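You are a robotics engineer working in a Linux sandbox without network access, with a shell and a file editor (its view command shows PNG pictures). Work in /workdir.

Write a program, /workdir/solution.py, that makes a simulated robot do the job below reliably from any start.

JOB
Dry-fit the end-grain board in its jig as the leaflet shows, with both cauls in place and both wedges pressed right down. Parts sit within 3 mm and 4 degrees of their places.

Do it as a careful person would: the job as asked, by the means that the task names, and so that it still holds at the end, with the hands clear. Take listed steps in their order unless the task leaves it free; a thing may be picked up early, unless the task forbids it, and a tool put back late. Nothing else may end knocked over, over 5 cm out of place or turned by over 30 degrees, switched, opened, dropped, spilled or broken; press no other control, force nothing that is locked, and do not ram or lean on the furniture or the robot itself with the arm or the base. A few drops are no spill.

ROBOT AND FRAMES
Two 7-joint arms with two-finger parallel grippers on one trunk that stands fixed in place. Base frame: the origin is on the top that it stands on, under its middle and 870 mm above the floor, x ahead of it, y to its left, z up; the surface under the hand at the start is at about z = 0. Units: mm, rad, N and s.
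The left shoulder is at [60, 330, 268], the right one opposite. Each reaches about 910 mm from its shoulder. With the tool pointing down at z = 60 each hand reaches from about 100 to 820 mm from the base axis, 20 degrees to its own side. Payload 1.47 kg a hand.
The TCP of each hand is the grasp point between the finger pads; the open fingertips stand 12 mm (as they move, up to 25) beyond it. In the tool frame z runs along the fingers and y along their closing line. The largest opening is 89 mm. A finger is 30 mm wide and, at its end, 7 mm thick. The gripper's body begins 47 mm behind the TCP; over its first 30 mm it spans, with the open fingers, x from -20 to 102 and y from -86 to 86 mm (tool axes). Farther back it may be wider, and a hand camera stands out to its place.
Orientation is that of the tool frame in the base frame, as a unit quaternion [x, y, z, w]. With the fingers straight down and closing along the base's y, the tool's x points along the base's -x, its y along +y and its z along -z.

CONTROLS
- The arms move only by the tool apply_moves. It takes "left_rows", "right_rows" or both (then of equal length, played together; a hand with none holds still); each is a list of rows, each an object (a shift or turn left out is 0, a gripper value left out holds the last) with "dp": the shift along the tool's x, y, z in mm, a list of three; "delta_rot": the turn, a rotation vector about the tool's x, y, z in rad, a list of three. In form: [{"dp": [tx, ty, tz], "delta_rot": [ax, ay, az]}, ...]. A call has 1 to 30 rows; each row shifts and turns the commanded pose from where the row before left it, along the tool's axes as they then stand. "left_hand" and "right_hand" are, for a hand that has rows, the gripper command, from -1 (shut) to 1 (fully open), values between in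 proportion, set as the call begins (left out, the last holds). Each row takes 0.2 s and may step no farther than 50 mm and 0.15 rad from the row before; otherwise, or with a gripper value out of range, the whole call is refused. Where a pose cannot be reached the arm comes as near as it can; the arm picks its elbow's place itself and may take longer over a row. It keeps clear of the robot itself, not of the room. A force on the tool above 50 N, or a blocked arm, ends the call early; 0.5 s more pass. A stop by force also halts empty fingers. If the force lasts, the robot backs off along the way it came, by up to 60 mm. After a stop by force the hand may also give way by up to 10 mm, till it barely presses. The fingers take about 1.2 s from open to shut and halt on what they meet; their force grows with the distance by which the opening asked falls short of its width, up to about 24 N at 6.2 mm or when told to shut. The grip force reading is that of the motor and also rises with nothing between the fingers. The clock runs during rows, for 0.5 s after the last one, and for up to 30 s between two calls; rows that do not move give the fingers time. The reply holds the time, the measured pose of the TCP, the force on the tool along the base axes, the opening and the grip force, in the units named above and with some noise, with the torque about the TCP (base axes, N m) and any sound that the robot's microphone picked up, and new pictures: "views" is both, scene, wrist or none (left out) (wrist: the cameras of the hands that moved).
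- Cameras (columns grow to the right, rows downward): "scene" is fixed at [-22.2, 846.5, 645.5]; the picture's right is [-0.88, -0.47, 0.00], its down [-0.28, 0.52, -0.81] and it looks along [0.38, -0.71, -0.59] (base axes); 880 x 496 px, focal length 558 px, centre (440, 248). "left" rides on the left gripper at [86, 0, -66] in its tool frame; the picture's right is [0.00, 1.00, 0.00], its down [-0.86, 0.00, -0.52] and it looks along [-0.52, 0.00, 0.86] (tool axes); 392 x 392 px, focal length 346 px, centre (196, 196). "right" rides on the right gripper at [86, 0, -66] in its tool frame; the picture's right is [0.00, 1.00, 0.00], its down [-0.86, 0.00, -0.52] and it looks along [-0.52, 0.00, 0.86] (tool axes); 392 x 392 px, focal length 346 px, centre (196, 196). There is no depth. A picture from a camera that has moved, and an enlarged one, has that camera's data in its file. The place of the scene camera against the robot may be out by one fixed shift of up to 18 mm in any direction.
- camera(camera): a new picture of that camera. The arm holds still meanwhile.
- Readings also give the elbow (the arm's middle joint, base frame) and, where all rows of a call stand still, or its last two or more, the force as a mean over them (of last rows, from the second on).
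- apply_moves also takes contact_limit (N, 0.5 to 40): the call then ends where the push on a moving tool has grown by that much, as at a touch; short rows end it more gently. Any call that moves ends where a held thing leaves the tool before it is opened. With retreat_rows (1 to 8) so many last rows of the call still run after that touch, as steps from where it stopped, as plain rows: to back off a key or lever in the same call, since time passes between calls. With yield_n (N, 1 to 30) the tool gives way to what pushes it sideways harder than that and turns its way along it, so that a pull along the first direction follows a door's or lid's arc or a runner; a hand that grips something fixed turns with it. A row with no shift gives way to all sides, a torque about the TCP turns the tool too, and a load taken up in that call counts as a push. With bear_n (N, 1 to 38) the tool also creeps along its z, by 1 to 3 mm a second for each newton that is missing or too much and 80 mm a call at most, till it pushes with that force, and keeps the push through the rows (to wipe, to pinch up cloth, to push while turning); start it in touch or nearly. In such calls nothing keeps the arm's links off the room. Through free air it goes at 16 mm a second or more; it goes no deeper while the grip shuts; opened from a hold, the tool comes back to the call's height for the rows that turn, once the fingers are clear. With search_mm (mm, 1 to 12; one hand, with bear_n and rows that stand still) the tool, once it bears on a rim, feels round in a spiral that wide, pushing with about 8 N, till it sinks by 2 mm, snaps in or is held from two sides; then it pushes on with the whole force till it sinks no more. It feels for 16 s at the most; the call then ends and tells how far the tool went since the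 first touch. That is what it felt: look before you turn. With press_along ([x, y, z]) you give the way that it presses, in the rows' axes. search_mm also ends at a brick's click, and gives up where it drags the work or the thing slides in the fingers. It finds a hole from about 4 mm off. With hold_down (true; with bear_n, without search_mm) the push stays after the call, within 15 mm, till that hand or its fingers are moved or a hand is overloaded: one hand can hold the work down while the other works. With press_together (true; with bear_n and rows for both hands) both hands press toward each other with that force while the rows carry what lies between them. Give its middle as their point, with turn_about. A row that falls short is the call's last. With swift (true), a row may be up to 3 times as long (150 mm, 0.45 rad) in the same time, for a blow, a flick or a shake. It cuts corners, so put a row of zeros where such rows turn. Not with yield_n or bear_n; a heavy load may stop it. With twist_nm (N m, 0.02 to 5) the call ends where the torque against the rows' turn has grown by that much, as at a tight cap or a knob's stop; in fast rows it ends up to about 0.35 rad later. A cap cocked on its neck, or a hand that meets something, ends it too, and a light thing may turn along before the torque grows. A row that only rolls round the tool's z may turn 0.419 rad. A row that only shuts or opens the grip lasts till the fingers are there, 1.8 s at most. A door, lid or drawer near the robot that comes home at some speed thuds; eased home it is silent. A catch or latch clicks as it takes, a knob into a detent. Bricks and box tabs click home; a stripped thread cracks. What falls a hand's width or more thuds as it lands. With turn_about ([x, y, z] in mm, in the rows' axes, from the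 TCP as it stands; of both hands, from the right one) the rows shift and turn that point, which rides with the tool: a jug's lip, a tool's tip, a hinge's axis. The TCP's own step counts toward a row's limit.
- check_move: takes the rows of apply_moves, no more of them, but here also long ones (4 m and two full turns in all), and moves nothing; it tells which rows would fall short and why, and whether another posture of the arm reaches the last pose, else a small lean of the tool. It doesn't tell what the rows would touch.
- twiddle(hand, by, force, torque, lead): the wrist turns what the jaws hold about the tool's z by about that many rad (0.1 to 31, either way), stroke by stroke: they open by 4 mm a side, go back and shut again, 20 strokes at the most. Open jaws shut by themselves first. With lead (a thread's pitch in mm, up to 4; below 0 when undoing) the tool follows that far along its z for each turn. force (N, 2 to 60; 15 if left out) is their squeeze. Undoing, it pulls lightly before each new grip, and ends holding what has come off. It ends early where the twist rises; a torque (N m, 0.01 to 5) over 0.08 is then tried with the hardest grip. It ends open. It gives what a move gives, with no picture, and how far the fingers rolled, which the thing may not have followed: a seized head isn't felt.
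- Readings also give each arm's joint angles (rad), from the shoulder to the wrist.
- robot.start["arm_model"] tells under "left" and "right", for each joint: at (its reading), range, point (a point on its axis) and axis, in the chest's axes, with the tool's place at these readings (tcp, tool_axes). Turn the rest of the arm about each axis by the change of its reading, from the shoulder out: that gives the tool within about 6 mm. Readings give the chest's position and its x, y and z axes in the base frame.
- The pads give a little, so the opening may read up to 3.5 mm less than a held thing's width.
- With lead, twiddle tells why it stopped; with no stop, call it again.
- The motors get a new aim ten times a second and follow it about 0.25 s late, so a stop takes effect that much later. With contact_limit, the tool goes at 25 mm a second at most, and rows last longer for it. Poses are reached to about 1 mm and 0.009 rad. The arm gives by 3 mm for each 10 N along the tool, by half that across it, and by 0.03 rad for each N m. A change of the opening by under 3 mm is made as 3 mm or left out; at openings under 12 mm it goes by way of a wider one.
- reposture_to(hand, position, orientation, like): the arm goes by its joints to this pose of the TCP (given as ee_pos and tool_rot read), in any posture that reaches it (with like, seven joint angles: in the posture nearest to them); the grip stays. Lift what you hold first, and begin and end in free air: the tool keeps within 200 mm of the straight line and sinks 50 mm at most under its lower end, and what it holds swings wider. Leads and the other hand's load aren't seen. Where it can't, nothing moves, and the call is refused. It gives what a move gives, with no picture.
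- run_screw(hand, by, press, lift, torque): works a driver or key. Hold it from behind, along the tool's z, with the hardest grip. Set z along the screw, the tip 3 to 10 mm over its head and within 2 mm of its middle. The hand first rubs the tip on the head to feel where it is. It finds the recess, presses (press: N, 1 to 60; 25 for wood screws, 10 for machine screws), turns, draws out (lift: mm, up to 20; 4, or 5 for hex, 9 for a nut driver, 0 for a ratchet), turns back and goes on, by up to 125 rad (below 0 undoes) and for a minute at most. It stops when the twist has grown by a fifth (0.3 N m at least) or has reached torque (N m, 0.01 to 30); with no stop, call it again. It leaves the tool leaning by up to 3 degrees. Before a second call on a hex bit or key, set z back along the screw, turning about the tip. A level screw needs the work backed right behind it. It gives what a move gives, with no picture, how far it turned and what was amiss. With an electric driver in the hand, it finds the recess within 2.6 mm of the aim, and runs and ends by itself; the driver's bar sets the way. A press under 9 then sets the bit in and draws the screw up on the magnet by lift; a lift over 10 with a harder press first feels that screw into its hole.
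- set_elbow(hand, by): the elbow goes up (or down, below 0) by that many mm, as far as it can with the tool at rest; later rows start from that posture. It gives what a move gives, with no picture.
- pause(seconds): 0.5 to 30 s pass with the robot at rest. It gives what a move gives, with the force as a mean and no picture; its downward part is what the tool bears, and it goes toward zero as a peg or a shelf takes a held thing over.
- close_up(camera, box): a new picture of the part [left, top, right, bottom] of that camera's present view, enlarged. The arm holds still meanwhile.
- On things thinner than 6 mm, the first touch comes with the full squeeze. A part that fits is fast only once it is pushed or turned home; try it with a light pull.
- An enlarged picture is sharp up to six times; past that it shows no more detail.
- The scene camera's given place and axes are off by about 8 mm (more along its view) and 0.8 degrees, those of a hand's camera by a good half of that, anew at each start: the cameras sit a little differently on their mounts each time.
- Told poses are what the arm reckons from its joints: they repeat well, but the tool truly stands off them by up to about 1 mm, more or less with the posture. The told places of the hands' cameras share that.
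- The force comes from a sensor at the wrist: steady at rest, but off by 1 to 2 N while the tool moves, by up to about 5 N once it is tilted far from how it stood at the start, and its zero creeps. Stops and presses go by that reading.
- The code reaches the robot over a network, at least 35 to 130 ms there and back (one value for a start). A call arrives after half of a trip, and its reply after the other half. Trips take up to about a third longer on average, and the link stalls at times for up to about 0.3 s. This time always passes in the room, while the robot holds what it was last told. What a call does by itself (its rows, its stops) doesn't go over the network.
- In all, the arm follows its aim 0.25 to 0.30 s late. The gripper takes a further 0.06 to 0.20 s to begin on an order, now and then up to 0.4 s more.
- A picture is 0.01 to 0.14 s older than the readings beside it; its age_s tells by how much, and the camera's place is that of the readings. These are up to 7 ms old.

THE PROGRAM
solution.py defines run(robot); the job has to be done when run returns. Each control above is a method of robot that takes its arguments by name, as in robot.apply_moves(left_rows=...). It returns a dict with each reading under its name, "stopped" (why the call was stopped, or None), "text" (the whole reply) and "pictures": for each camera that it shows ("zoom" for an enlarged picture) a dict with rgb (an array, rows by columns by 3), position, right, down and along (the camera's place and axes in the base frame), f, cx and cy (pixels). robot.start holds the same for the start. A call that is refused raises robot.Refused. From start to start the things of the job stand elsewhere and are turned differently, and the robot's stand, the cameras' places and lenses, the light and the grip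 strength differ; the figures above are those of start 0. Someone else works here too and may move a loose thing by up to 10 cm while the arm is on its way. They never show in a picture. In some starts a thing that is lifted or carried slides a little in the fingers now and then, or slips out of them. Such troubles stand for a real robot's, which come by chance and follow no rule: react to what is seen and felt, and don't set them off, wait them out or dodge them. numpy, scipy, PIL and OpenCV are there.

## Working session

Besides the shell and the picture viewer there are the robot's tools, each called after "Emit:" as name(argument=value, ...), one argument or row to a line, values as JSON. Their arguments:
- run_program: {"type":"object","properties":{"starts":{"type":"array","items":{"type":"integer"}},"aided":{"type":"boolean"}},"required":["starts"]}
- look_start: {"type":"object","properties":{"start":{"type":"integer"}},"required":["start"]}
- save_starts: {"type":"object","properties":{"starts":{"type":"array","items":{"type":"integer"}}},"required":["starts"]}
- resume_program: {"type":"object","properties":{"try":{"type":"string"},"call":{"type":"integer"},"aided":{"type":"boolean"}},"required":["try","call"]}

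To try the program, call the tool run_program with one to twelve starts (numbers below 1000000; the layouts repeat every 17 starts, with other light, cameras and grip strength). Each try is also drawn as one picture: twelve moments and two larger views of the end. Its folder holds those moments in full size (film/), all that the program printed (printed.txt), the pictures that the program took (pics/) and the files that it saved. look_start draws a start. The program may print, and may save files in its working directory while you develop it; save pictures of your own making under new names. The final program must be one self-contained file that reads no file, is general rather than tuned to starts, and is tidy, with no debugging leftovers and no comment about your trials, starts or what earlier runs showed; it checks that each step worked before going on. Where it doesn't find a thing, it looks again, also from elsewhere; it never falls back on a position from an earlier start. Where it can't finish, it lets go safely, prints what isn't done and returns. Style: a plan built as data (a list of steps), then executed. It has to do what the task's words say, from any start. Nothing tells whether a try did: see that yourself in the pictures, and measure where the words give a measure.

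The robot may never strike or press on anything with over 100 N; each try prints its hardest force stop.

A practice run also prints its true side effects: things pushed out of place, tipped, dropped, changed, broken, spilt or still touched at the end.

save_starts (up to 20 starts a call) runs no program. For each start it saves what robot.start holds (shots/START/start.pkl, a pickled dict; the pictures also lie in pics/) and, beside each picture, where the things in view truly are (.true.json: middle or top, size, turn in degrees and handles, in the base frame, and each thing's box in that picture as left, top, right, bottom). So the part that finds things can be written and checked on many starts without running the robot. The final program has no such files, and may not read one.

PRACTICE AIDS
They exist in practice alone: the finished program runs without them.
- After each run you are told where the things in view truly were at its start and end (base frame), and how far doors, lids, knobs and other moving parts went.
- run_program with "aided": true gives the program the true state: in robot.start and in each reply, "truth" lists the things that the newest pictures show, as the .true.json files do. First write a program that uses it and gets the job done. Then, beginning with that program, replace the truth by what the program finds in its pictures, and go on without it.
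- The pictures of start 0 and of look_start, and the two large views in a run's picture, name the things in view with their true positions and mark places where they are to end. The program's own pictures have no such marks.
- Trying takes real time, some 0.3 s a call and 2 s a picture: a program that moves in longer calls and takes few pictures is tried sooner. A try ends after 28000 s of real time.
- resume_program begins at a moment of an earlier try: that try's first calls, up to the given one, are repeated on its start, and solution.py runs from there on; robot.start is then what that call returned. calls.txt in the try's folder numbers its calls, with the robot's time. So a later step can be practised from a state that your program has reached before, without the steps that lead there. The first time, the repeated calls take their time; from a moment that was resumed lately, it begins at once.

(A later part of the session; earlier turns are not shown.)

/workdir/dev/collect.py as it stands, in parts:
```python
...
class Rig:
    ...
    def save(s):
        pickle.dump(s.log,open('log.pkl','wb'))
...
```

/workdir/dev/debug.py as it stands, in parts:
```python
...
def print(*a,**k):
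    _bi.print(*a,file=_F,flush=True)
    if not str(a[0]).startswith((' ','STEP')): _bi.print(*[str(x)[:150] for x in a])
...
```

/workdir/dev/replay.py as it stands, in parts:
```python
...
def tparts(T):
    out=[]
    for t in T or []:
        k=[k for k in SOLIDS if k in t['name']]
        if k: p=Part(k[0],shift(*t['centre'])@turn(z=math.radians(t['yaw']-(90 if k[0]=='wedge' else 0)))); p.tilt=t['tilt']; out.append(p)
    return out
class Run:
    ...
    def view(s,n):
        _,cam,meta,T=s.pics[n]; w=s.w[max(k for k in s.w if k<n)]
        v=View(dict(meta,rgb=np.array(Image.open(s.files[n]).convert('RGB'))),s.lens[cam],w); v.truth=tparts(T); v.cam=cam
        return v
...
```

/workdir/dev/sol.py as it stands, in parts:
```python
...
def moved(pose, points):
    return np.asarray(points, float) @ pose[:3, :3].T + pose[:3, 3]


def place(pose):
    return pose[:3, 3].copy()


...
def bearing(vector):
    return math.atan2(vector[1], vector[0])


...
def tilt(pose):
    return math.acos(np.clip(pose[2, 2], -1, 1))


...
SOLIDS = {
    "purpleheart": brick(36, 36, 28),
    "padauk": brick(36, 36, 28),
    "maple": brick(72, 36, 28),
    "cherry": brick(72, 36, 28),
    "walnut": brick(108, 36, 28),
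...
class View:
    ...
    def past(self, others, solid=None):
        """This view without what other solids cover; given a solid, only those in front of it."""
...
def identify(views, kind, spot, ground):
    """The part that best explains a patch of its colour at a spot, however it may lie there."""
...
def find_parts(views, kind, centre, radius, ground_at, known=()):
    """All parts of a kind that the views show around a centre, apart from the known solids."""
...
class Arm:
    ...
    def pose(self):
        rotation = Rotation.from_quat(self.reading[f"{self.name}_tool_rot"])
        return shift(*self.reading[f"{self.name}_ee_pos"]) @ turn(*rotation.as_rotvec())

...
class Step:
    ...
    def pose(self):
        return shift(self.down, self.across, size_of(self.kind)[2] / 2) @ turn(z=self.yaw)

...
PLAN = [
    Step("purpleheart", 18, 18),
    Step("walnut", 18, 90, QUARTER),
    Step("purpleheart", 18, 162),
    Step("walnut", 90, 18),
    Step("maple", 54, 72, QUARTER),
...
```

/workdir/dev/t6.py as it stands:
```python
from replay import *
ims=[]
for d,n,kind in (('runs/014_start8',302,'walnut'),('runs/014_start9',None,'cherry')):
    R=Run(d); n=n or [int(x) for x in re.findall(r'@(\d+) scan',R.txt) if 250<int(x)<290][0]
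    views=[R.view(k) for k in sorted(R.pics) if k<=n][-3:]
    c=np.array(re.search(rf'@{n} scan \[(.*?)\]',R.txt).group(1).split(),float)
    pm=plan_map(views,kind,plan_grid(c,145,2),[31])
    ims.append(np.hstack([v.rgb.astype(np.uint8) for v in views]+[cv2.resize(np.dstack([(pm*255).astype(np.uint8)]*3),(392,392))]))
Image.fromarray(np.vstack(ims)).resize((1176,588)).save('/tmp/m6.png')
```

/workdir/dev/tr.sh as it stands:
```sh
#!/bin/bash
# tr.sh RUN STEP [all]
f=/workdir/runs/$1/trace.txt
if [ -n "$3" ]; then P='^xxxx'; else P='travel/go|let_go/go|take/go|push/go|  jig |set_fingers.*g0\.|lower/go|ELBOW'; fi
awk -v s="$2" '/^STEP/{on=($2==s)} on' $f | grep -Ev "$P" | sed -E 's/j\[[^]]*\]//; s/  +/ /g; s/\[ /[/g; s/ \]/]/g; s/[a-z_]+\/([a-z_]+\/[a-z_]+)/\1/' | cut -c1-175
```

```bash
cd /workdir && export OMP_NUM_THREADS=1 OPENBLAS_NUM_THREADS=1 && sed -i "s/,('runs\/014_start9',None,'cherry'))/,)/; s/resize((1176,588))/resize((1568,392))/" dev/t6.py && python3 dev/t6.py; dev/tr.sh 014_start8 9 | head -70
```

```text
STEP 9 walnut call 285 t436
 plan cpu 0.2 left waln [423.7 80.1 23.] y90.8 t0 s0.98 grip [-0. 0. 31.4] w36/50 pick [-89.2 -0. -0.] put [326.8 -204.1 34.] [0. -0. -0.]
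 @288 take: waln [423.5 79.7 23.] y91.0 t0 s0.99 | true [424.0, 80.0, 23.0] y-89.0 t0 err [-0.5 -0.3 0.]
 .291 t444 take/feel l n8 [423. 79.7 54.4] F[-0.3 0. 0.2] w50.0 g0.1 
 .292 t445 take/set_fingers l n1 [423.2 79.6 54.5] F[-0.1 0.1 0.3] w36.0 g27.6 
 .293 t448 carry/go l n15 [351.8 -130.3 118.3] F[0. 0.3 0.] w0.0 g22.3 row 11 (left hand): the held thing left the tool 
Looking again: stopped in row 11 (left hand): the held thing left the tool; the commanded pose is now the measured one
 @302 scan [351.8 -130.3 118.3] 290 cpu 1.5
 plan cpu 0.1 left waln [353.1 78.7 23.] y91.0 t0 s0.96 grip [26. 0. 31.4] w36/50 pick [-89. -0. -0.] put [326.8 -204.1 34.] [0. -0. -0.]
 @305 take: waln [353.5 78.8 23.] y91.0 t0 s0.99 | true [354.0, 79.0, 23.0] y-89.0 t0 err [-0.5 -0.2 0.]
 .308 t466 take/feel l n8 [352.1 105. 54.3] F[-0.2 -0.1 0.2] w50.0 g0.0 
 .309 t468 take/set_fingers l n1 [352.6 104.7 54.6] F[-0.2 0. 0.3] w36.0 g27.6 
 .310 t471 carry/go l n15 [293.3 -225.7 119.8] F[-0.3 1. 3.] w36.0 g27.6 
 @311 look_in_hand: waln [319.6 -225.5 89.3] y-179.8 t2 s0.79 | true [320.0, -226.0, 89.0] y0.0 t1 err [-0.4 0.5 0.3]
 .313 t474 lower/feel l n19 [292.9 -223.6 105.6] F[-0.4 0. -0.7] w36.0 g28.0 row 5 (left hand): TOUCH 
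 .314 t475 carry/go l n3 [294. -224. 118.3] F[0. -0.1 -0.7] w36.0 g28.1 
 @315 look_in_hand: waln [322.1 -223.3 86.] y179.9 t2 s0.58 | true [321.0, -224.0, 95.0] y0.0 t14 err [1.1 0.7 -9.]
 @315 look_in_hand: waln [320.8 -223.5 95.7] y179.7 t14 s0.86 | true [321.0, -224.0, 95.0] y0.0 t14 err [-0.2 0.5 0.7]
 .317 t478 lower/feel l n19 [298.4 -224.1 99.] F[0. -0.1 -0.5] w36.0 g27.7 row 6 (left hand): TOUCH 
Looking again: something is in the way of the walnut
 .318 t482 carry/go l n14 [352. 99.7 114.6] F[-0.2 -0.1 -0.6] w36.0 g27.6 
 @319 look_in_hand: waln [352.7 79. 86.4] y91.3 t0 s0.98 | true [353.0, 79.0, 86.0] y-88.0 t1 err [-0.3 -0. 0.4]
 .321 t487 lower/feel l n27 [353. 98.9 51.8] F[0.1 0.1 0.3] w36.0 g28.1 row 19 (left hand): TOUCH 
 @333 scan [298.4 -224.1 99.] 290 cpu 3.3
 waln [338.2 -220.5 37.6] y-21.1 t89 s0.87 | true [338.0, -221.0, 38.0] y-21.0 t90 err [0.2 0.5 -0.4]
 wedg [303.3 -318.2 32.] y116.2 t0 s0.80 | true [303.0, -318.0, 32.0] y-154.0 t0 err [0.3 -0.2 0.]
 plan cpu 1.6 None
 plan cpu 1.6 None
 plan cpu 0.2 right waln [338.2 -220.5 37.6] y-21.1 t89 s0.87 grip [12.3 -32.4 0.] w28/42 pick [-20.9 -28.6 0.6] put [220.2 -546.6 63.] [-120. 60.2 -0.]
 @347 take: waln [337.2 -221.3 38.2] y-21.0 t90 s0.98 | true [338.0, -221.0, 38.0] y-21.0 t90 err [-0.8 -0.3 0.2]
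 .350 t527 take/feel r n8 [349.5 -226.5 70.9] F[0.4 0.6 -0.2] w41.6 g0.1 
 .351 t528 take/set_fingers r n1 [349.7 -226.4 70.9] F[0.2 0.7 -0.2] w28.0 g28.3 
 .352 t534 carry/go r n21 [236.5 -518.1 162.6] F[0.6 0.1 -1.] w28.0 g28.0 
 @354 look_in_hand: waln [219.1 -547.9 151.1] y13.4 t90 s0.90 | true [219.0, -547.0, 150.0] y-27.0 t89 err [0.1 -0.9 1.1]
 .356 t537 lower/feel r n2 [236.3 -517.3 153.] F[0.2 0.3 -0.8] w28.0 g27.6 
 .357 t542 lower/feel r n30 [236.6 -518. 76.5] F[0.5 0.5 0.2] w28.0 g27.7 row 21 (right hand): TOUCH 
 plan cpu 0.3 left waln [353.7 78.9 23.4] y-89.3 t0 s1.00 grip [-26. 0. 31.4] w36/56 pick [-89.3 0.1 0.3] put [326.7 -204.6 34.] [0. 0. -0.]
 @365 take: waln [353.3 79.4 23.4] y-88.9 t0 s0.98 | true [353.0, 79.0, 23.0] y-89.0 t0 err [0.3 0.4 0.4]
 .368 t559 take/feel l n7 [353. 105.2 55.4] F[-0.2 0.4 0.2] w56.0 g0.0 
 .369 t560 take/set_fingers l n1 [353. 105.2 55.5] F[0.1 0.5 0.6] w36.0 g27.4 
 .370 t563 carry/go l n17 [326.9 -38.9 174.2] F[-0.3 -0.1 0.4] w0.0 g15.4 row 10 (left hand): the held thing left the tool 
Looking again: stopped in row 10 (left hand): the held thing left the tool; the commanded pose is now the measured one
 @379 scan [326.9 -38.9 174.2] 290 cpu 1.9
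 purp [309.1 64. 23.] y1.1 t0 s0.95 | true [307.0, 67.0, 23.0] y-88.0 t0 err [2.1 -3. 0.]
 waln [363.8 27.1 35.] y-86.8 t15 s0.94 | true [364.0, 27.0, 36.0] y-87.0 t14 err [-0.2 0.1 -1.]
 plan cpu 0.1 left waln [363.8 27.1 35.] y-86.8 t15 s0.94 grip [-7. 0. 27.9] w36/50 pick [-86.8 14.6 0.5] put [326.7 -204.6 34.] [-180. 0. -0.]
 @382 take: waln [363.8 27.6 35.2] y-86.8 t15 s0.99 | true [364.0, 27.0, 36.0] y-87.0 t14 err [-0.2 0.6 -0.8]
 .385 t581 take/feel l n7 [362.8 41. 61.2] F[-0.4 0.4 0.5] w50.0 g0.0 
 .386 t582 take/set_fingers l n1 [362.7 41.2 61.2] F[0. 0. 0.3] w36.0 g27.8 
 .387 t586 carry/go l n17 [326.9 -224.4 170.1] F[0.2 0. -0.2] w36.0 g27.9 
 @388 look_in_hand: waln [320.5 -224.4 139.2] y-179.8 t2 s0.96 | true [321.0, -224.0, 139.0] y-180.0 t3 err [-0.5 -0.4 0.2]
 .390 t594 lower/feel l n29 [326.2 -225.5 64.9] F[-0.4 0.2 0.7] w36.0 g27.4 row 29 (left hand): TOUCH 
 .391 t596 put_block/feel l n11 [334.7 -224.6 65.9] F[-2.5 0. -0.9] w36.0 g28.5 
 .398 t606 push/feel l n4 [326.6 -261.9 53.3] F[0.2 0. 0.5] w88.0 g0.1 
 .399 t609 push/feel l n12 [326.4 -236.4 54.3] F[-0.4 -3.2 0.] w87.6 g0.1 
 @404 inspect: waln [327.2 -203.8 34.] y180.0 t0 s0.96 | true [327.0, -204.0, 34.0] y-180.0 t0 err [0.2 0.2 0.]
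```

```bash
cd /workdir && dev/tr.sh 014_start9 7 | head -70
```

```text
STEP 7 cherry call 279 t437
 plan cpu 0.0 right cher [184.8 -227.6 23.] y36.2 t0 s0.98 grip [7.2 0. 24.3] w36/50 pick [36.2 -17.2 -0.] put [345.4 33.1 34.] [-0.4 -17.2 -0.]
 @283 take: cher [184.2 -227.7 23.] y36.3 t0 s0.99 | true [184.0, -228.0, 23.0] y36.0 t0 err [0.2 0.3 0.]
 .286 t448 take/feel r n7 [190.1 -223.5 47.5] F[-0.4 -0.4 1.1] w49.9 g0.2 
 .287 t450 take/set_fingers r n1 [190.2 -223.5 47.6] F[-0.4 -0.9 1.4] w36.1 g28.2 
 .288 t453 carry/go r n13 [345.2 12.6 123.2] F[-0.3 -0.4 0.4] w36.1 g27.5 
 @289 look_in_hand: cher [338. 13. 98.5] y-0.4 t0 s0.67 | true [337.0, 13.0, 99.0] y0.0 t0 err [1. 0. -0.5]
 @289 look_in_hand: cher [338.3 13. 98.7] y-0.4 t0 s0.66 | true [337.0, 13.0, 99.0] y0.0 t0 err [1.3 0. -0.3]
 @289 look_in_hand: cher [337.8 13. 98.4] y-0.4 t0 s0.66 | true [337.0, 13.0, 99.0] y0.0 t0 err [0.8 0. -0.6]
 @289 look_in_hand: cher [337.8 13. 98.3] y-0.4 t0 s0.67 | true [337.0, 13.0, 99.0] y0.0 t0 err [0.8 0. -0.7]
 @289 look_in_hand: cher [338.2 13. 90.8] y-0.4 t16 s0.43 | true [337.0, 13.0, 99.0] y0.0 t0 err [1.2 -0. -8.2]
 @289 look_in_hand: cher [337.7 13. 98.2] y-0.4 t1 s0.66 | true [337.0, 13.0, 99.0] y0.0 t0 err [0.7 0. -0.8]
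 .291 t458 lower/feel r n21 [344.9 13.2 64.3] F[-0.6 -0.7 1.9] w36.1 g28.1 row 15 (right hand): TOUCH 
 .292 t459 carry/go r n4 [345.8 12.2 124.] F[-0.3 -0.6 0.1] w36.1 g28.0 
 @293 look_in_hand: cher [338.5 12.5 99.2] y-0.4 t0 s0.67 | true [338.0, 12.0, 99.0] y0.0 t0 err [0.5 0.5 0.2]
 @293 look_in_hand: cher [338.7 12.5 99.4] y-0.4 t0 s0.67 | true [338.0, 12.0, 99.0] y0.0 t0 err [0.7 0.5 0.4]
 @293 look_in_hand: cher [338.3 12.5 99.1] y-0.5 t0 s0.67 | true [338.0, 12.0, 99.0] y0.0 t0 err [0.3 0.5 0.1]
 @293 look_in_hand: cher [338.3 12.5 99.] y-0.4 t0 s0.67 | true [338.0, 12.0, 99.0] y0.0 t0 err [0.3 0.5 0.]
 @293 look_in_hand: cher [338.8 12.5 91.7] y-0.4 t16 s0.46 | true [338.0, 12.0, 99.0] y0.0 t0 err [0.8 0.5 -7.3]
 @293 look_in_hand: cher [338.1 12.5 98.9] y-0.5 t1 s0.66 | true [338.0, 12.0, 99.0] y0.0 t0 err [0.1 0.5 -0.1]
 .295 t464 lower/feel r n21 [345.8 13.5 64.4] F[-0.2 -0.5 1.8] w36.1 g28.0 row 15 (right hand): TOUCH 
Looking again: something is in the way of the cherry
 .296 t467 carry/go r n12 [189.9 -224.2 124.7] F[-0.3 -0.4 0.3] w36.1 g27.7 
 @297 look_in_hand: cher [184. -228.2 100.2] y36.1 t0 s0.95 | true [184.0, -229.0, 100.0] y36.0 t0 err [-0. 0.8 0.2]
 .299 t473 lower/feel r n30 [190.5 -223.8 47.7] F[-0.6 -0.1 1.4] w36.1 g28.1 row 20 (right hand): TOUCH 
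 @312 scan [345.8 13.5 64.4] 290 cpu 2.0
 plan cpu 0.0 right cher [184. -228.1 23.] y-143.5 t0 s1.00 grip [-7.2 0. 24.3] w36/50 pick [36.5 -17.3 -0.1] put [345.2 32.3 34.] [-0.4 -17.2 -0.]
 @315 take: cher [184.6 -228.4 23.] y-143.4 t0 s0.99 | true [184.0, -229.0, 23.0] y37.0 t0 err [0.6 0.6 -0.]
 .318 t497 take/feel r n8 [190.4 -223.6 47.4] F[-0.6 -0.7 0.9] w49.7 g0.1 
 .319 t498 take/set_fingers r n1 [190.5 -223.5 47.6] F[-0.3 -0.7 0.8] w36.1 g27.9 
 .320 t502 carry/go r n13 [344.6 13. 123.] F[-0.2 -0.5 0.3] w36.1 g27.9 
 @321 look_in_hand: cher [337.1 13. 98.3] y179.8 t0 s0.66 | true [337.0, 13.0, 99.0] y-1.0 t0 err [0.1 0. -0.7]
 @321 look_in_hand: cher [337.3 13. 98.4] y179.8 t1 s0.65 | true [337.0, 13.0, 99.0] y-1.0 t0 err [0.3 -0. -0.6]
 @321 look_in_hand: cher [336.9 13. 98.1] y179.8 t0 s0.66 | true [337.0, 13.0, 99.0] y-1.0 t0 err [-0.1 0. -0.9]
 @321 look_in_hand: cher [336.9 13. 98.1] y179.8 t0 s0.66 | true [337.0, 13.0, 99.0] y-1.0 t0 err [-0.1 0. -0.9]
 @321 look_in_hand: cher [337.3 12.9 90.7] y179.9 t16 s0.43 | true [337.0, 13.0, 99.0] y-1.0 t0 err [0.3 -0.1 -8.3]
 @321 look_in_hand: cher [336.6 13. 97.9] y179.8 t0 s0.66 | true [337.0, 13.0, 99.0] y-1.0 t0 err [-0.4 -0. -1.1]
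 .323 t508 lower/feel r n21 [345.2 12.1 58.3] F[-0.2 -0.7 0.7] w36.1 g27.7 row 20 (right hand): TOUCH 
 .324 t510 put_block/feel r n11 [353.1 11.7 59.] F[-3. -0.5 0.9] w36.1 g27.6 
 .331 t520 push/feel r n4 [344.7 -24.6 65.] F[-0.3 -0.4 0.4] w37.5 g0.1 
 .332 t523 push/feel r n11 [345.1 -0.3 64.8] F[-0.7 -5.5 1.9] w38.0 g0.4 
 @337 inspect: cher [345. 33.1 34.] y179.5 t0 s0.97 | true [345.0, 32.0, 34.0] y0.0 t0 err [0. 1.1 0.]
```

View /tmp/m6.png

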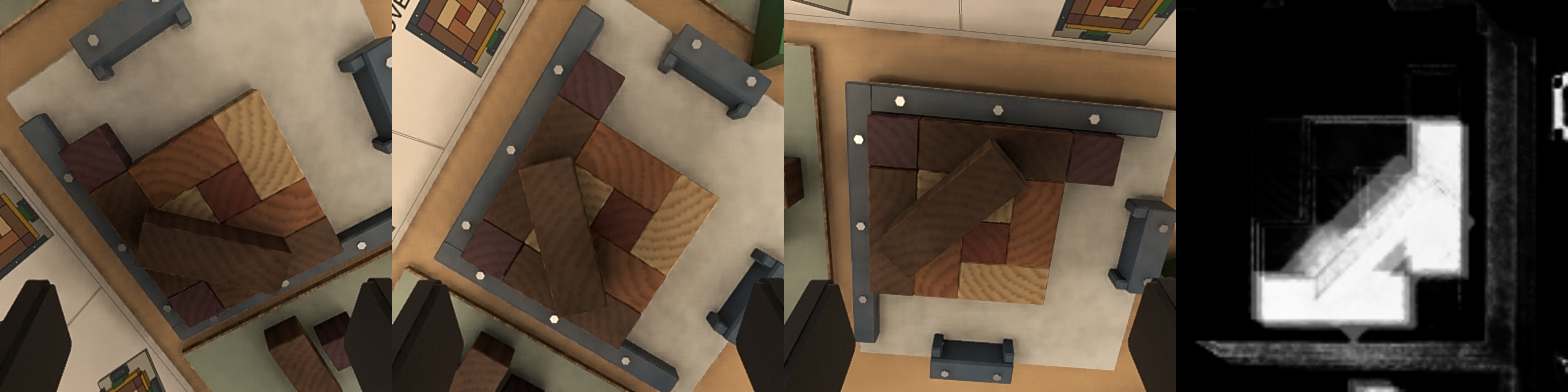

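```bash
cd /workdir && export OMP_NUM_THREADS=1 OPENBLAS_NUM_THREADS=1 && grep -c "left the tool;" runs/01[034]_*/printed.txt; cat > dev/t7.py <<'E'
from replay import *
R=Run('runs/014_start9')
for n in (289,321):
    v=R.view(n)
    print(n,[(p.kind[:4],place(p.pose),round(math.degrees(bearing(p.pose[:,0])))) for p in v.truth])
Image.fromarray(np.hstack([R.view(n).rgb.astype(np.uint8) for n in (289,293,321)])).save('/tmp/m7.png')
R=Run('runs/014_start8'); n=302
views=[R.view(k) for k in sorted(R.pics) if k<=n][-3:]
print([(p.kind[:4],place(p.pose),round(math.degrees(bearing(p.pose[:,0]))),p.tilt) for p in views[0].truth if p.kind=='walnut'])
st=R.states[285]; jig=R.jig['left']
known=[moved(jig@p,SOLIDS['walnut']) for i,p in st['fitted'] if PLAN[i].kind=='walnut']
for vs in (views,[v.past(known) for v in views]):
    p=identify(vs,'walnut',np.array([358.,-100]),48)
    print(place(p.pose),math.degrees(bearing(p.pose[:,0])),math.degrees(tilt(p.pose)),p.score)
    for p in find_parts(vs,'walnut',np.array([351.8,-130.3]),145,lambda s:48,known): print(' found',place(p.pose),math.degrees(bearing(p.pose[:,0])),math.degrees(tilt(p.pose)),p.score)
E
python3 dev/t7.py
```

```text
runs/010_start0/printed.txt:1
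runs/010_start1/printed.txt:0
runs/010_start3/printed.txt:0
runs/010_start4/printed.txt:0
runs/013_start0/printed.txt:12
runs/013_start3/printed.txt:2
runs/013_start4/printed.txt:3
runs/014_start1/printed.txt:0
runs/014_start10/printed.txt:0
runs/014_start11/printed.txt:0
runs/014_start13/printed.txt:0
runs/014_start15/printed.txt:0
runs/014_start16/printed.txt:0
runs/014_start2/printed.txt:0
runs/014_start5/printed.txt:0
runs/014_start6/printed.txt:0
runs/014_start7/printed.txt:0
runs/014_start8/printed.txt:2
runs/014_start9/printed.txt:1
289 [('purp', array([180., 280.,  23.]), -82), ('waln', array([450., 442.,  23.]), -57), ('purp', array([398.,  -4.,  34.]), 90), ('waln', array([399.,  68.,  34.]), 90), ('mapl', array([363.,  86.,  34.]), -90), ('cher', array([309., 104.,  34.]), 0), ('pada', array([327.,  59.,  34.]), 90), ('cher', array([337.,  13.,  99.]), 0), ('mapl', array([210., 355.,  23.]), -90), ('waln', array([420., 285.,  23.]), -90), ('purp', array([399., 140.,  34.]), 90), ('waln', array([327., 140.,  34.]), 0), ('purp', array([ 242., -329.,   23.]), -104), ('caul', array([ 370., -255.,   22.]), -90), ('wedg', array([ 267., -177.,   32.]), -135), ('caul', array([ 425., -255.,   22.]), -90)]
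321 [('purp', array([180., 280.,  23.]), -82), ('waln', array([450., 442.,  23.]), -57), ('purp', array([398.,  -4.,  34.]), 90), ('waln', array([399.,  68.,  34.]), 90), ('mapl', array([363.,  86.,  34.]), -90), ('cher', array([309., 104.,  34.]), 0), ('pada', array([327.,  60.,  34.]), 91), ('cher', array([337.,  13.,  99.]), -1), ('mapl', array([210., 355.,  23.]), -90), ('waln', array([420., 285.,  23.]), -90), ('purp', array([399., 140.,  34.]), 90), ('waln', array([327., 140.,  34.]), 0), ('purp', array([ 242., -329.,   23.]), -104), ('caul', array([ 370., -255.,   22.]), -90), ('wedg', array([ 267., -177.,   32.]), -135), ('caul', array([ 425., -255.,   22.]), -90)]
[('waln', array([326., -60.,  34.]), 180, 0), ('waln', array([ 399., -132.,   34.]), -90, 0), ('waln', array([ 359., -104.,   62.]), -44, 0), ('waln', array([354.,  79.,  23.]), -89, 0)]
[ 358.28 -103.07   62.  ] 134.62342665506537 0.0 0.3202519853553399
[ 358.61 -103.68   62.  ] 135.1211301722035 0.0 0.8562189120316203
 found [ 358.58 -103.68   62.  ] 135.17509124375064 0.0 0.8546039611275715
```

```bash
cd /workdir && export OMP_NUM_THREADS=1 OPENBLAS_NUM_THREADS=1 && dev/tr.sh 014_start9 6 all | cut -c1-170; cat > dev/t8.py <<'E'
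from replay import *
R=Run('runs/014_start9')
for n in sorted(R.pics):
    if 250<n<340:
        print(n,[(place(p.pose),round(math.degrees(bearing(p.pose[:,0])))) for p in tparts(R.pics[n][3]) if p.kind=='padauk'])
E
python3 dev/t8.py
```

```text
STEP 6 padauk call 210 t343
 plan cpu 0.0 left pada [178.7 437.4 23.] y57.5 t0 s0.95 grip [7.2 0. 21.3] w36/56 pick [57.5 -17.2 -0.] put [327.9 67.1 33.9] [-89.9 -17.2 -0.]
 .212 t348 travel/go l n21 [182.7 443.4 99.5] F[0.5 -0.5 -0.1] w88.8 g0.1 
 @213 take: pada [179.2 438.8 23.] y57.6 t0 s0.99 | true [178.0, 438.0, 23.0] y148.0 t0 err [1.2 0.8 0.]
 .214 t350 take/go l n2 [183.5 444.6 74.5] F[0.1 -0.6 0.1] w55.9 g0.0 
 .215 t351 take/set_fingers l n1 [183.5 444.6 74.6] F[0. -0.6 0.2] w55.9 g0.0 
 .216 t353 take/feel l n8 [182.8 445.1 44.3] F[0.3 -0.5 -0.4] w55.9 g0.0 
 .217 t354 take/set_fingers l n1 [182.8 445. 44.3] F[0.2 -0.6 0.] w36.1 g27.6 
 .218 t356 carry/go l n23 [200.2 426.1 120.7] F[0.5 -0.2 -0.6] w0.0 g12.5 row 5 (left hand): the held thing left the tool 
Looking again: stopped in row 5 (left hand): the held thing left the tool; the commanded pose is now the measured one
 .220 t359 travel/go l n13 [222.9 413.4 211.3] F[-0.3 -0.6 -0.9] w88.8 g0.1 
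 .223 t364 travel/go l n18 [197.4 451.7 211.4] F[0. -0.3 -0.7] w88.8 g0.0 
 .226 t366 travel/go l n7 [236.8 498.9 195.8] F[0.4 -0.4 -0.4] w88.8 g0.0 
 @227 scan [200.2 426.1 120.7] 290 cpu 0.8
 purp [180.9 279.7 23.] y8.8 t0 s0.95 | true [180.0, 280.0, 23.0] y-82.0 t0 err [0.9 -0.3 0.]
 mapl [210.9 354.9 23.] y90.0 t0 s0.96 | true [210.0, 355.0, 23.0] y-90.0 t0 err [0.9 -0.1 0.]
 pada [170.7 438.3 20.2] y-132.2 t18 s0.73 | true [170.0, 439.0, 22.0] y146.0 t24 err [0.7 -0.7 -1.8]
 .228 check left hand would fall short: row 2 (row 2: joint 2, 4 at its end (1 is at the shoulder); short by 17.0 mm and 0.0 rad; another posture of the arm reach
 .229 check left hand would fall short: row 2 (row 2: joint 2, 4 at its end (1 is at the shoulder); short by 17.0 mm and 0.0 rad; another posture of the arm reach
 plan cpu 0.3 None
 .231 t372 travel/go l n18 [352.2 280.7 362.2] F[0.1 -0.6 -0.6] w88.8 g0.0 
 .234 t375 travel/go l n10 [320.6 351.7 371.6] F[0.5 -0.1 -1.6] w88.8 g0.1 
 .237 t378 travel/go l n11 [340.3 423.2 362.3] F[-0.2 -0.1 -1.1] w88.8 g0.2 
 .238 t379 ELBOW [340.3 423.3 362.] [-75.0, 244.1, 518.9] ['left hand out of reach, approached as far as the arm can: row 1']
 plan cpu 0.0 left pada [170.7 438.3 20.2] y-132.2 t18 s0.73 grip [-12.1 0. 19.2] w36/56 pick [49.7 -12. 4.4] put [312.4 305.6 23.] [30. -29.8 -0.]
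 .241 t382 travel/go l n9 [177.6 436.8 97.5] F[0.4 -0.9 0.1] w88.8 g0.0 
 @242 take: pada [171.1 438. 20.5] y-134.5 t18 s0.54 | true [170.0, 439.0, 22.0] y146.0 t24 err [1.1 -1. -1.5]
 .243 t383 take/go l n2 [178.8 439.1 72.1] F[0.5 -0.8 0.] w55.9 g0.1 
 .244 t384 take/set_fingers l n1 [178.8 439.1 72.1] F[0.5 -0.7 0.] w55.9 g0.1 
 .245 t386 take/feel l n7 [176.7 440.9 42.] F[0.4 -0.9 0.2] w55.9 g0.1 
 .246 t388 take/set_fingers l n1 [177.1 441.2 42.7] F[0. -0.7 0.3] w36.1 g27.8 
 .247 t391 carry/go l n11 [323.7 311.4 118.6] F[0.7 -0.4 -0.3] w36.1 g27.6 
 @248 look_in_hand: pada [316.7 308.1 103.9] y-150.0 t13 s0.92 | true [312.0, 305.0, 103.0] y120.0 t18 err [4.7 3.1 0.9]
 jig [419. 159.4 19.9]
 .249 t392 lower/go l n3 [316.7 308. 118.1] F[0.2 -0.5 -0.2] w36.1 g27.4 
 .250 t393 lower/feel l n1 [316.8 308. 114.2] F[0.1 -0.8 -0.2] w36.1 g27.1 
 .251 t398 lower/feel l n30 [316.8 307.8 42.6] F[0.2 -0.9 0.8] w36.1 g27.7 row 17 (left hand): TOUCH 
 .252 t399 let_go/set_fingers l n1 [316.8 307.8 42.5] F[0.3 -0.8 0.4] w60.0 g0.1 
 .253 t400 let_go/go l n4 [316.7 307.2 66.5] F[0.1 -0.5 0.3] w60.0 g0.1 
 plan cpu 0.0 left pada [312.4 305.6 26.7] y30.1 t0 s1.00 grip [0. 0. 22.4] w36/56 pick [30.1 0.1 0.1] put [329.1 69.3 33.9] [0.1 0. -0.]
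 .255 t402 travel/go l n3 [316.6 308.1 113.3] F[0.3 -0.5 -0.1] w60.0 g0.1 
 .256 t403 travel/go l n5 [312. 304.7 104.] F[0.1 -0.3 -0.6] w88.8 g0.0 
 @257 take: pada [310.4 303.2 26.7] y30.6 t0 s0.81 | true [308.0, 302.0, 23.0] y120.0 t0 err [2.4 1.2 3.7]
 .258 t404 take/go l n2 [310.6 303.6 78.6] F[-0.1 -0.5 -0.3] w55.9 g0.0 
 .259 t405 take/set_fingers l n1 [310.7 303.6 78.8] F[-0.1 -0.6 -0.3] w55.9 g0.2 
 .260 t408 take/feel l n7 [310.3 303. 49.2] F[0.1 -0.3 -0.5] w55.9 g0.1 
 .261 t409 take/set_fingers l n1 [310.3 303. 49.2] F[0.1 -0.1 -0.6] w36.1 g27.3 
 .262 t412 carry/go l n12 [321. 49.1 122.3] F[-0.1 -1. -0.9] w36.1 g27.0 
 @263 look_in_hand: pada [319.7 49.3 91.2] y-0.2 t2 s0.63 | true [319.0, 49.0, 92.0] y89.0 t3 err [0.7 0.3 -0.8]
 @263 look_in_hand: pada [322.6 49.8 95.] y-0.0 t13 s0.52 | true [319.0, 49.0, 92.0] y89.0 t3 err [3.6 0.8 3.]
 @263 look_in_hand: pada [320.2 49.4 90.3] y-0.2 t12 s0.61 | true [319.0, 49.0, 92.0] y89.0 t3 err [1.2 0.4 -1.7]
 @263 look_in_hand: pada [319.5 49.3 90.7] y-0.2 t1 s0.63 | true [319.0, 49.0, 92.0] y89.0 t3 err [0.5 0.3 -1.3]
 @263 look_in_hand: pada [320.8 49.6 92.8] y-0.1 t9 s0.58 | true [319.0, 49.0, 92.0] y89.0 t3 err [1.8 0.6 0.8]
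 @263 look_in_hand: pada [319.8 49.4 90.] y-0.2 t12 s0.61 | true [319.0, 49.0, 92.0] y89.0 t3 err [0.8 0.4 -2.]
 jig [418.8 158.3 19.9]
 .264 t414 lower/go l n2 [323.8 50.6 122.4] F[-0.1 -0.6 -0.3] w36.1 g27.1 
 .265 t418 lower/feel l n19 [324.5 48.7 64.7] F[0.1 -0.6 0.4] w36.1 g26.6 row 16 (left hand): TOUCH 
 .266 t420 put_block/feel l n10 [331.2 49.9 65.8] F[-0.9 0. 0.] w36.1 g27.3 row 10 (left hand): TOUCH 
 .267 t422 let_go/set_fingers l n1 [331.1 49.9 65.7] F[-0.1 -0.1 0.] w40.7 g0.0 
 .268 t423 let_go/go l n4 [331. 50. 90.4] F[0. -0.3 -0.6] w40.7 g0.0 
 .270 t425 travel/go l n2 [330.8 50.2 109.7] F[-0.2 -0.6 -0.2] w40.7 g0.1 
 .271 t428 travel/go l n14 [329.7 11.8 79.5] F[-0.4 -0.6 -0.5] w7.6 g0.1 
 .272 t429 push/set_fingers l n1 [329.7 12. 79.6] F[-0.4 -0.5 -0.4] w7.6 g0.0 
 .273 t430 push/feel l n4 [328.5 12.1 65.5] F[-0.3 -0.4 -0.5] w7.6 g0.0 
 .274 t433 push/feel l n11 [329.2 35.9 65.9] F[0.2 -4.6 -0.7] w7.6 g0.0 
 .275 t434 push/go l n2 [329.7 34.8 65.8] F[0.3 -0.8 -0.7] w7.6 g0.0 
 .277 t436 travel/go l n2 [328.7 34.6 109.] F[-0.2 0. -0.6] w7.6 g0.1 
 .278 t437 travel/go l n3 [329.3 68.2 119.] F[0.4 -0.7 -0.7] w74.8 g0.1 
 @279 inspect: pada [327.4 67.9 33.9] y0.8 t0 s0.51 | true [327.0, 59.0, 34.0] y90.0 t0 err [0.4 8.9 -0.1]
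 jig [418.8 158.3 19.9]
257 [(array([308., 302.,  23.]), 120)]
263 [(array([319.,  49.,  92.]), 89)]
279 [(array([327.,  59.,  34.]), 90)]
283 [(array([327.,  59.,  34.]), 90)]
289 [(array([327.,  59.,  34.]), 90)]
293 [(array([327.,  59.,  34.]), 91)]
297 [(array([327.,  60.,  34.]), 91)]
305 [(array([327.,  60.,  34.]), 91)]
308 [(array([327.,  60.,  34.]), 91)]
312 [(array([327.,  60.,  34.]), 91)]
315 [(array([327.,  60.,  34.]), 91)]
321 [(array([327.,  60.,  34.]), 91)]
337 [(array([327.,  68.,  34.]), 90)]
```

```bash
cd /workdir; for s in 2 5 6 7 8 9 10 11 13 16; do for k in 15 16; do echo "== $s $k"; dev/tr.sh 014_start$s $k | grep -E "plan|look_in|lower|put_wedge|Looking" | sed -E 's/plan cpu.*grip/grip/; s/ put \[[^]]*\]//; s/\(.* hand\): //; s/\| true \[[^]]*\]//' | cut -c1-110; done; done 2>&1 | head -150
```

```text
== 2 15
 grip [-0. 0. 32.] w20/40 pick [-92.5 -0. -0.] [0.1 -0. -0.]
 @415 look_in_hand: wedg [326.2 -148.3 87.5] y179.7 t0 s0.87  y177.0 t0 err [36.2 131.7 55.5]
 .417 t646 lower/feel r n10 [325.5 -148. 93.7] F[0.4 -0.1 0.3] w19.6 g27.9 
 .418 t650 put_wedge/feel r n16 [325.9 -147. 78.1] F[2.7 -0.3 0.7] w19.6 g27.9 
== 2 16
 grip [0. 0. 32.] w20/40 pick [88.2 0. -0.] [90.1 0. -0.]
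 @440 look_in_hand: wedg [208.6 -32.7 100.3] y90.1 t2 s0.93  y180.0 t1 err [-0.4 0.3 0.3]
 .442 t688 lower/feel r n13 [209.4 -31.2 93.4] F[1.5 -0.2 0.6] w19.6 g27.3 
 .443 t692 put_wedge/feel r n16 [211.1 -31.1 78.4] F[1.7 2.1 1.7] w19.6 g27.8 
== 5 15
 grip [-0. 0. 32.] w20/40 pick [-89.7 -0. -0.] [0. -0. -0.]
 @440 look_in_hand: wedg [325.6 -198.8 93.2] y179.9 t1 s0.87  y-53.0 t0 err [19.6 78.2 61.2]
 .442 t665 lower/feel r n11 [326.6 -198.8 93.3] F[0.7 0. 0.5] w19.5 g28.1 
 .443 t668 put_wedge/feel r n16 [326.6 -196.7 77.5] F[3. -1.1 1.] w19.5 g28.3 
== 5 16
 grip [-0. 0. 29.2] w54/74 pick [-52.5 -0. -0.] [-180. -0. -0.]
 @466 look_in_hand: wedg [209.1 -82. 100.2] y89.5 t1 s0.93  y179.0 t0 err [-0.9 -0. 0.2]
 .468 t709 lower/feel r n13 [211.5 -83. 90.3] F[0.1 0. 0.] w54.4 g27.4 
 .469 t713 put_wedge/feel r n16 [212.4 -83.1 74.8] F[-4.8 -0.2 2.1] w54.4 g27.1 
== 6 15
 grip [-0. 0. 32.] w20/40 pick [-88.6 -0. -0.] [-0.1 -0. -0.]
 @430 look_in_hand: wedg [326.7 -149.7 109.1] y179.7 t2 s0.91  y-90.0 t1 err [0.7 0.3 -0.9]
 .432 t668 lower/feel r n14 [327.9 -148.2 93.3] F[-0.3 0.1 -0.1] w19.6 g23.1 
 .433 t672 put_wedge/feel r n16 [327.2 -147. 77.7] F[0.1 0.1 -0.4] w19.6 g24.3 
== 6 16
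 grip [0. 0. 32.] w20/40 pick [-98.7 0. -0.] [89.9 0. -0.]
 @456 look_in_hand: wedg [212.9 -31.8 110.3] y89.6 t0 s0.89  y-90.0 t0 err [-113.1 116.2 67.3]
 .458 t714 lower/feel r n14 [210.6 -32.6 93.9] F[0.1 0. -0.6] w19.6 g23.6 
 .459 t718 put_wedge/feel r n16 [212. -32.5 78.2] F[0.3 0.1 -0.7] w19.6 g24.1 
== 7 15
 grip [-0. 0. 32.] w20/40 pick [-44.6 -0. -0.] [-0.1 -0. -0.]
 @478 look_in_hand: wedg [329.5 -98. 88.1] y179.3 t1 s0.90  y180.0 t0 err [39.5 147. 56.1]
 .480 t684 lower/feel r n10 [326.6 -98. 92.6] F[1.3 0.2 -1.1] w19.6 g27.9 
 .481 t688 put_wedge/feel r n16 [326.6 -96.7 76.8] F[1.3 0.2 -1.] w19.6 g27.9 
== 7 16
 grip [0. 0. 32.] w20/40 pick [90.5 0. -0.] [89.9 0. -0.]
 @503 look_in_hand: wedg [210.8 19. 101.7] y89.4 t4 s0.79  y179.0 t1 err [-0.2 2. 0.7]
 .505 t724 lower/feel r n13 [210.9 20.1 92.6] F[1.4 0. 1.3] w19.6 g27.6 
 .506 t728 put_wedge/feel r n16 [212.3 20.9 76.5] F[1.2 3.3 -0.1] w19.6 g27.7 
== 8 15
 grip [-0. 0. 32.] w20/40 pick [-89.6 -0. -0.] [-0.2 -0. -0.]
 @768 look_in_hand: wedg [327.6 -252.2 96.6] y179.4 t1 s0.75  y-154.0 t0 err [24.6 65.8 64.6]
 .770 t1051 lower/feel r n12 [325.1 -250.5 96.3] F[0.3 2.1 0.7] w19.6 g28.2 row 9 TOUCH 
 @772 look_in_hand: wedg [324.7 -251.6 95.8] y179.5 t3 s0.81  y-154.0 t0 err [21.7 66.4 63.8]
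 .774 t1056 lower/feel r n12 [326.3 -249.7 96.] F[-0.2 1.7 -0.1] w19.6 g27.5 row 9 TOUCH 
Looking again: something is in the way of the wedge
 @777 look_in_hand: wedg [288.5 -505.3 96.1] y90.3 t2 s0.82  y-154.0 t0 err [-14.5 -187.3 64.1]
 .780 t1066 lower/feel r n28 [291. -506.4 64.9] F[0. 0.3 0.3] w19.6 g27.7 row 15 TOUCH 
 grip [-0. 0. 32.] w20/40 pick [-89.7 0. 0.] [-0.2 -0. -0.]
 @807 look_in_hand: wedg [323.6 -251.2 91.7] y179.6 t2 s0.92  y-154.0 t0 err [21.6 66.8 59.7]
 .809 t1105 lower/feel r n11 [329.2 -250. 99.] F[-0.1 0.8 0.5] w19.6 g27.5 row 11 TOUCH 
 .810 t1107 put_wedge/feel r n16 [329.4 -249.5 98.7] F[-0.4 1.4 -0.2] w19.6 g28.1 row 3 TOUCH 
Looking again: the wedge does not go right down
Looking again: the wedge has missed its slot
 grip [-0. 7. 29.2] w54/74 pick [90. 3.6 -1.9] [-90.2 -0. -0.]
Looking again: the wedge is not where it was seen
 grip [-7. 0. 36.] w20/40 pick [-1.4 2.4 -0.7] [-0.2 -0. -0.]
 @881 look_in_hand: wedg [324.8 -250.8 95.] y179.9 t2 s0.49  y-154.0 t0 err [22.8 67.2 63.]
 @881 look_in_hand: wedg [329.6 -251. 100.5] y179.8 t9 s0.44  y-154.0 t0 err [27.6 67. 68.5]
 @881 look_in_hand: wedg [318.7 -250.3 89.8] y-179.8 t21 s0.96  y-154.0 t0 err [16.7 67.7 57.8]
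 .883 t1199 lower/feel r n10 [324.7 -251.1 105.8] F[-0.6 -0.1 -0.5] w20.0 g27.8 
 .884 t1203 put_wedge/feel r n16 [325. -249. 89.4] F[-0.4 0.8 0.] w20.0 g28.0 row 16 TOUCH 
== 8 16
 grip [0. 0. 32.] w20/40 pick [115.9 0. -0.] [89.8 0. -0.]
 @907 look_in_hand: wedg [208.9 -132.3 104.2] y90.2 t1 s0.87  y180.0 t2 err [-0.1 -0.3 1.2]
 .909 t1243 lower/feel r n13 [209.7 -134.8 91.5] F[0.4 2.6 0.] w19.6 g27.5 
 .910 t1247 put_wedge/feel r n16 [211.8 -134.4 76.1] F[1. 3.1 1.1] w19.6 g27.6 
== 9 15
 grip [-0. 0. 32.] w20/40 pick [45.1 -0. -0.] [-0.4 -0. -0.]
 @527 look_in_hand: wedg [325.5 -49.6 103.] y179.7 t3 s0.85  y-90.0 t4 err [0.5 0.4 1.]
 .529 t822 lower/feel r n13 [329.3 -48.6 98.] F[-0.8 2.6 0.8] w19.6 g28.2 
 .530 t825 put_wedge/feel r n16 [329.6 -46.9 83.9] F[1.1 4.4 2.5] w19.6 g28.2 
== 9 16
 grip [0. 0. 32.] w20/40 pick [82.3 0. -0.] [89.6 0. -0.]
 @552 look_in_hand: wedg [210.8 69.8 107.2] y89.5 t1 s0.96  y-90.0 t0 err [-115.2 117.8 64.2]
 .554 t866 lower/feel r n14 [212. 69.3 93.3] F[-0.7 -0.6 0.3] w19.6 g28.3 
 .555 t870 put_wedge/feel r n16 [211.7 70.6 77.3] F[-0.5 -0.7 0.4] w19.6 g27.7 
== 10 15
 grip [0. 0. 29.2] w54/74 pick [-65.8 0. -0.] [89.9 0. -0.]
 @438 look_in_hand: wedg [326.6 -148.8 87.6] y180.0 t3 s0.97  y-90.0 t0 err [0.6 -0.8 -1.4]
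 .440 t692 lower/feel r n10 [325.6 -147.2 90.7] F[0.5 -0.3 -0.1] w54.0 g27.7 
 .441 t696 put_wedge/feel r n16 [325.8 -146.2 75.7] F[2. -4. 1.7] w54.0 g27.3 
== 10 16
 grip [0. 0. 32.] w20/40 pick [-0.3 0. -0.] [89.9 0. -0.]
 @463 look_in_hand: wedg [209.3 -29.9 99.1] y89.7 t1 s0.90  y-90.0 t0 err [-116.7 118.1 56.1]
 .465 t738 lower/feel r n12 [210. -31.3 93.2] F[1.2 -0.3 -0.1] w19.6 g28.0 
 .466 t742 put_wedge/feel r n16 [211.5 -29.9 78.8] F[4. -0.4 1.1] w19.6 g28.1 
== 11 15
 grip [-0. 0. 32.] w20/40 pick [144.1 -0. -0.] [-0.3 -0. -0.]
 @491 look_in_hand: wedg [324.7 -99.9 114.5] y179.8 t3 s0.92  y-90.0 t2 err [0.7 0.1 0.5]
 .493 t738 lower/feel r n15 [325.3 -98.5 93.4] F[0.2 0.6 3.2] w19.4 g28.4 
 .494 t740 put_wedge/feel r n16 [325.7 -98. 92.4] F[0.3 3.1 0.] w19.4 g28.0 row 6 TOUCH 
== 11 16
 grip [0. 0. 32.] w20/40 pick [-76.8 0. -0.] [89.7 0. -0.]
 @516 look_in_hand: wedg [209.2 19.5 115.4] y90.0 t0 s0.91  y-90.0 t0 err [-117.8 117.5 72.4]
 .518 t778 lower/feel r n16 [211.2 17.8 92.6] F[0.5 0.9 0.7] w19.4 g28.1 
 .519 t782 put_wedge/feel r n16 [212.1 17.6 77.] F[0.1 0.9 2.5] w19.4 g27.7 
== 13 15
 grip [-0. 0. 32.] w20/40 pick [-57.5 -0. -0.] [-0.4 -0. -0.]
 @438 look_in_hand: wedg [324.7 -48.6 88.3] y179.7 t2 s0.86  y-91.0 t1 err [0.7 0.4 0.3]
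 .440 t657 lower/feel r n10 [325.4 -48.8 93.8] F[-0.6 -0.2 2.8] w19.5 g27.4 
 .441 t658 put_wedge/feel r n16 [325.4 -48. 92.9] F[-0.2 0.7 -0.1] w19.5 g27.8 row 5 TOUCH 
== 13 16
 grip [0. 0. 32.] w20/40 pick [-15.6 0. -0.] [89.6 0. -0.]
 @463 look_in_hand: wedg [209.9 70. 115.2] y90.0 t1 s0.94  y-90.0 t0 err [-118.1 118. 72.2]
 .465 t695 lower/feel r n16 [210.9 67.9 92.3] F[-0.4 0.1 -0.1] w19.5 g27.9 
 .466 t698 put_wedge/feel r n15 [211.9 69.9 77.4] F[-0.4 0.7 0.5] w19.5 g28.2 
== 16 15
 grip [-0. 0. 32.] w20/40 pick [102.1 -0. -0.] [-0.3 -0. -0.]
 @457 look_in_hand: wedg [324.8 -100.7 136.6] y179.9 t2 s0.94  y-86.0 t0 err [105.8 177.3 104.6]
 .459 t743 lower/feel r n20 [327.1 -99.9 92.7] F[1.4 0.5 1.1] w19.6 g24.9 
 .460 t747 put_wedge/feel r n16 [327.3 -97.8 78.] F[4.4 1.7 0.9] w19.6 g24.7 
== 16 16
 grip [-0. -6.6 28.2] w54/74 pick [-86.5 17.2 -0.] [179.7 17.2 -0.]
 @485 look_in_hand: wedg [209.6 17.7 141.6] y89.7 t7 s0.77  y180.0 t0 err [-1.4 -1.3 4.6]
 .487 t797 lower/feel r n21 [221.4 18.2 83.5] F[0.1 0.2 -0.7] w53.9 g24.8 
 .488 t800 put_wedge/feel r n16 [222.1 18.6 77.8] F[-0.1 -0.1 0.] w53.9 g24.3 row 9 TOUCH 
```

```bash
cd /workdir && grep -h "Looking again\|Stopped" runs/014_*/printed.txt | sed -E 's/[0-9]+/N/g' | cut -c1-110 | sort | uniq -c; grep -n "Looking\|^STEP" runs/014_start11/trace.txt | grep -B1 Looking; echo; for w in inspect doubtful_steps look_in_hand take; do echo $w; cat runs/014_*/trace.txt | grep " $w: " | sed -E 's/.*: ([a-z]+) .* s([0-9.]+).*/\1 \2/' | sort -k2 -n | awk '{a[$1]=a[$1]" "$2; n[$1]++} END{for(k in a){split(a[k],v," "); printf "  %s n=%d: %s %s %s %s .. median %s\n",k,n[k],v[1],v[2],v[3],v[4],v[int(n[k]/2)]}}'; done; grep -h "TEXT" runs/014_*/trace.txt | sed -E 's/[0-9.]+/N/g' | cut -c1-160 | sort | uniq -c | sort -rn | head
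```

```text
      1 Looking again: something is in the way of the cherry
      1 Looking again: something is in the way of the fingers at the purpleheart
      1 Looking again: something is in the way of the walnut
      1 Looking again: something is in the way of the wedge
      3 Looking again: stopped in row N (left hand): the held thing left the tool; the commanded pose is now the measu
      1 Looking again: the left arm fell short
      2 Looking again: the purpleheart is not where it was seen
      1 Looking again: the walnut is not where it was seen
      1 Looking again: the wedge does not go right down
      2 Looking again: the wedge has missed its slot
      3 Looking again: the wedge is not where it was seen
      1 Stopped: the caul at N mm down and N mm across the jig could not be fitted. Not done: caul at N mm down and N 
203:STEP 6 padauk call 193 t305
212:Looking again: the left arm fell short

inspect
  wedg n=26: 0.52 0.54 0.54 0.55 .. median 0.92
  cher n=25: 0.80 0.81 0.86 0.87 .. median 0.93
  caul n=42: 0.65 0.77 0.82 0.83 .. median 0.95
  purp n=48: 0.75 0.91 0.94 0.94 .. median 0.98
  waln n=52: 0.91 0.92 0.92 0.92 .. median 0.97
  mapl n=24: 0.88 0.90 0.92 0.93 .. median 0.99
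  pada n=12: 0.51 0.91 0.91 0.92 .. median 0.93
doubtful_steps
  wedg n=22: 0.86 0.87 0.88 0.88 .. median 0.91
  cher n=22: 0.79 0.82 0.82 0.89 .. median 0.91
  caul n=22: 0.84 0.84 0.86 0.87 .. median 0.88
  purp n=44: 0.83 0.85 0.87 0.87 .. median 0.93
  pada n=11: 0.89 0.91 0.92 0.92 .. median 0.92
  mapl n=22: 0.86 0.91 0.91 0.91 .. median 0.95
  waln n=44: 0.84 0.84 0.85 0.85 .. median 0.91
look_in_hand
  wedg n=36: 0.43 0.44 0.49 0.49 .. median 0.90
  cher n=102: 0.27 0.28 0.34 0.34 .. median 0.58
  caul n=34: 0.90 0.90 0.91 0.91 .. median 0.97
  purp n=48: 0.70 0.76 0.76 0.82 .. median 0.98
  waln n=60: 0.58 0.78 0.79 0.84 .. median 0.98
  pada n=44: 0.35 0.39 0.41 0.42 .. median 0.61
  mapl n=69: 0.29 0.30 0.32 0.32 .. median 0.57
take
  wedg n=32: 0.34 0.34 0.43 0.58 .. median 0.95
  cher n=25: 0.69 0.92 0.92 0.93 .. median 0.98
  caul n=34: 0.72 0.74 0.75 0.75 .. median 0.87
  purp n=51: 0.00 0.00 0.93 0.94 .. median 0.98
  pada n=16: 0.54 0.81 0.96 0.98 .. median 0.99
  mapl n=24: 0.49 0.53 0.64 0.69 .. median 0.90
  waln n=60: 0.01 0.84 0.91 0.91 .. median 0.98
      1      TEXT ["right hand out of reach, approached as far as the arm can: row N (row N: the arm would meet the robot's body; short by N mm and N rad)"]
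      1      TEXT ["left hand out of reach, approached as far as the arm can: row N (row N: the arm would meet the robot's body; short by N mm and N rad)"]
```

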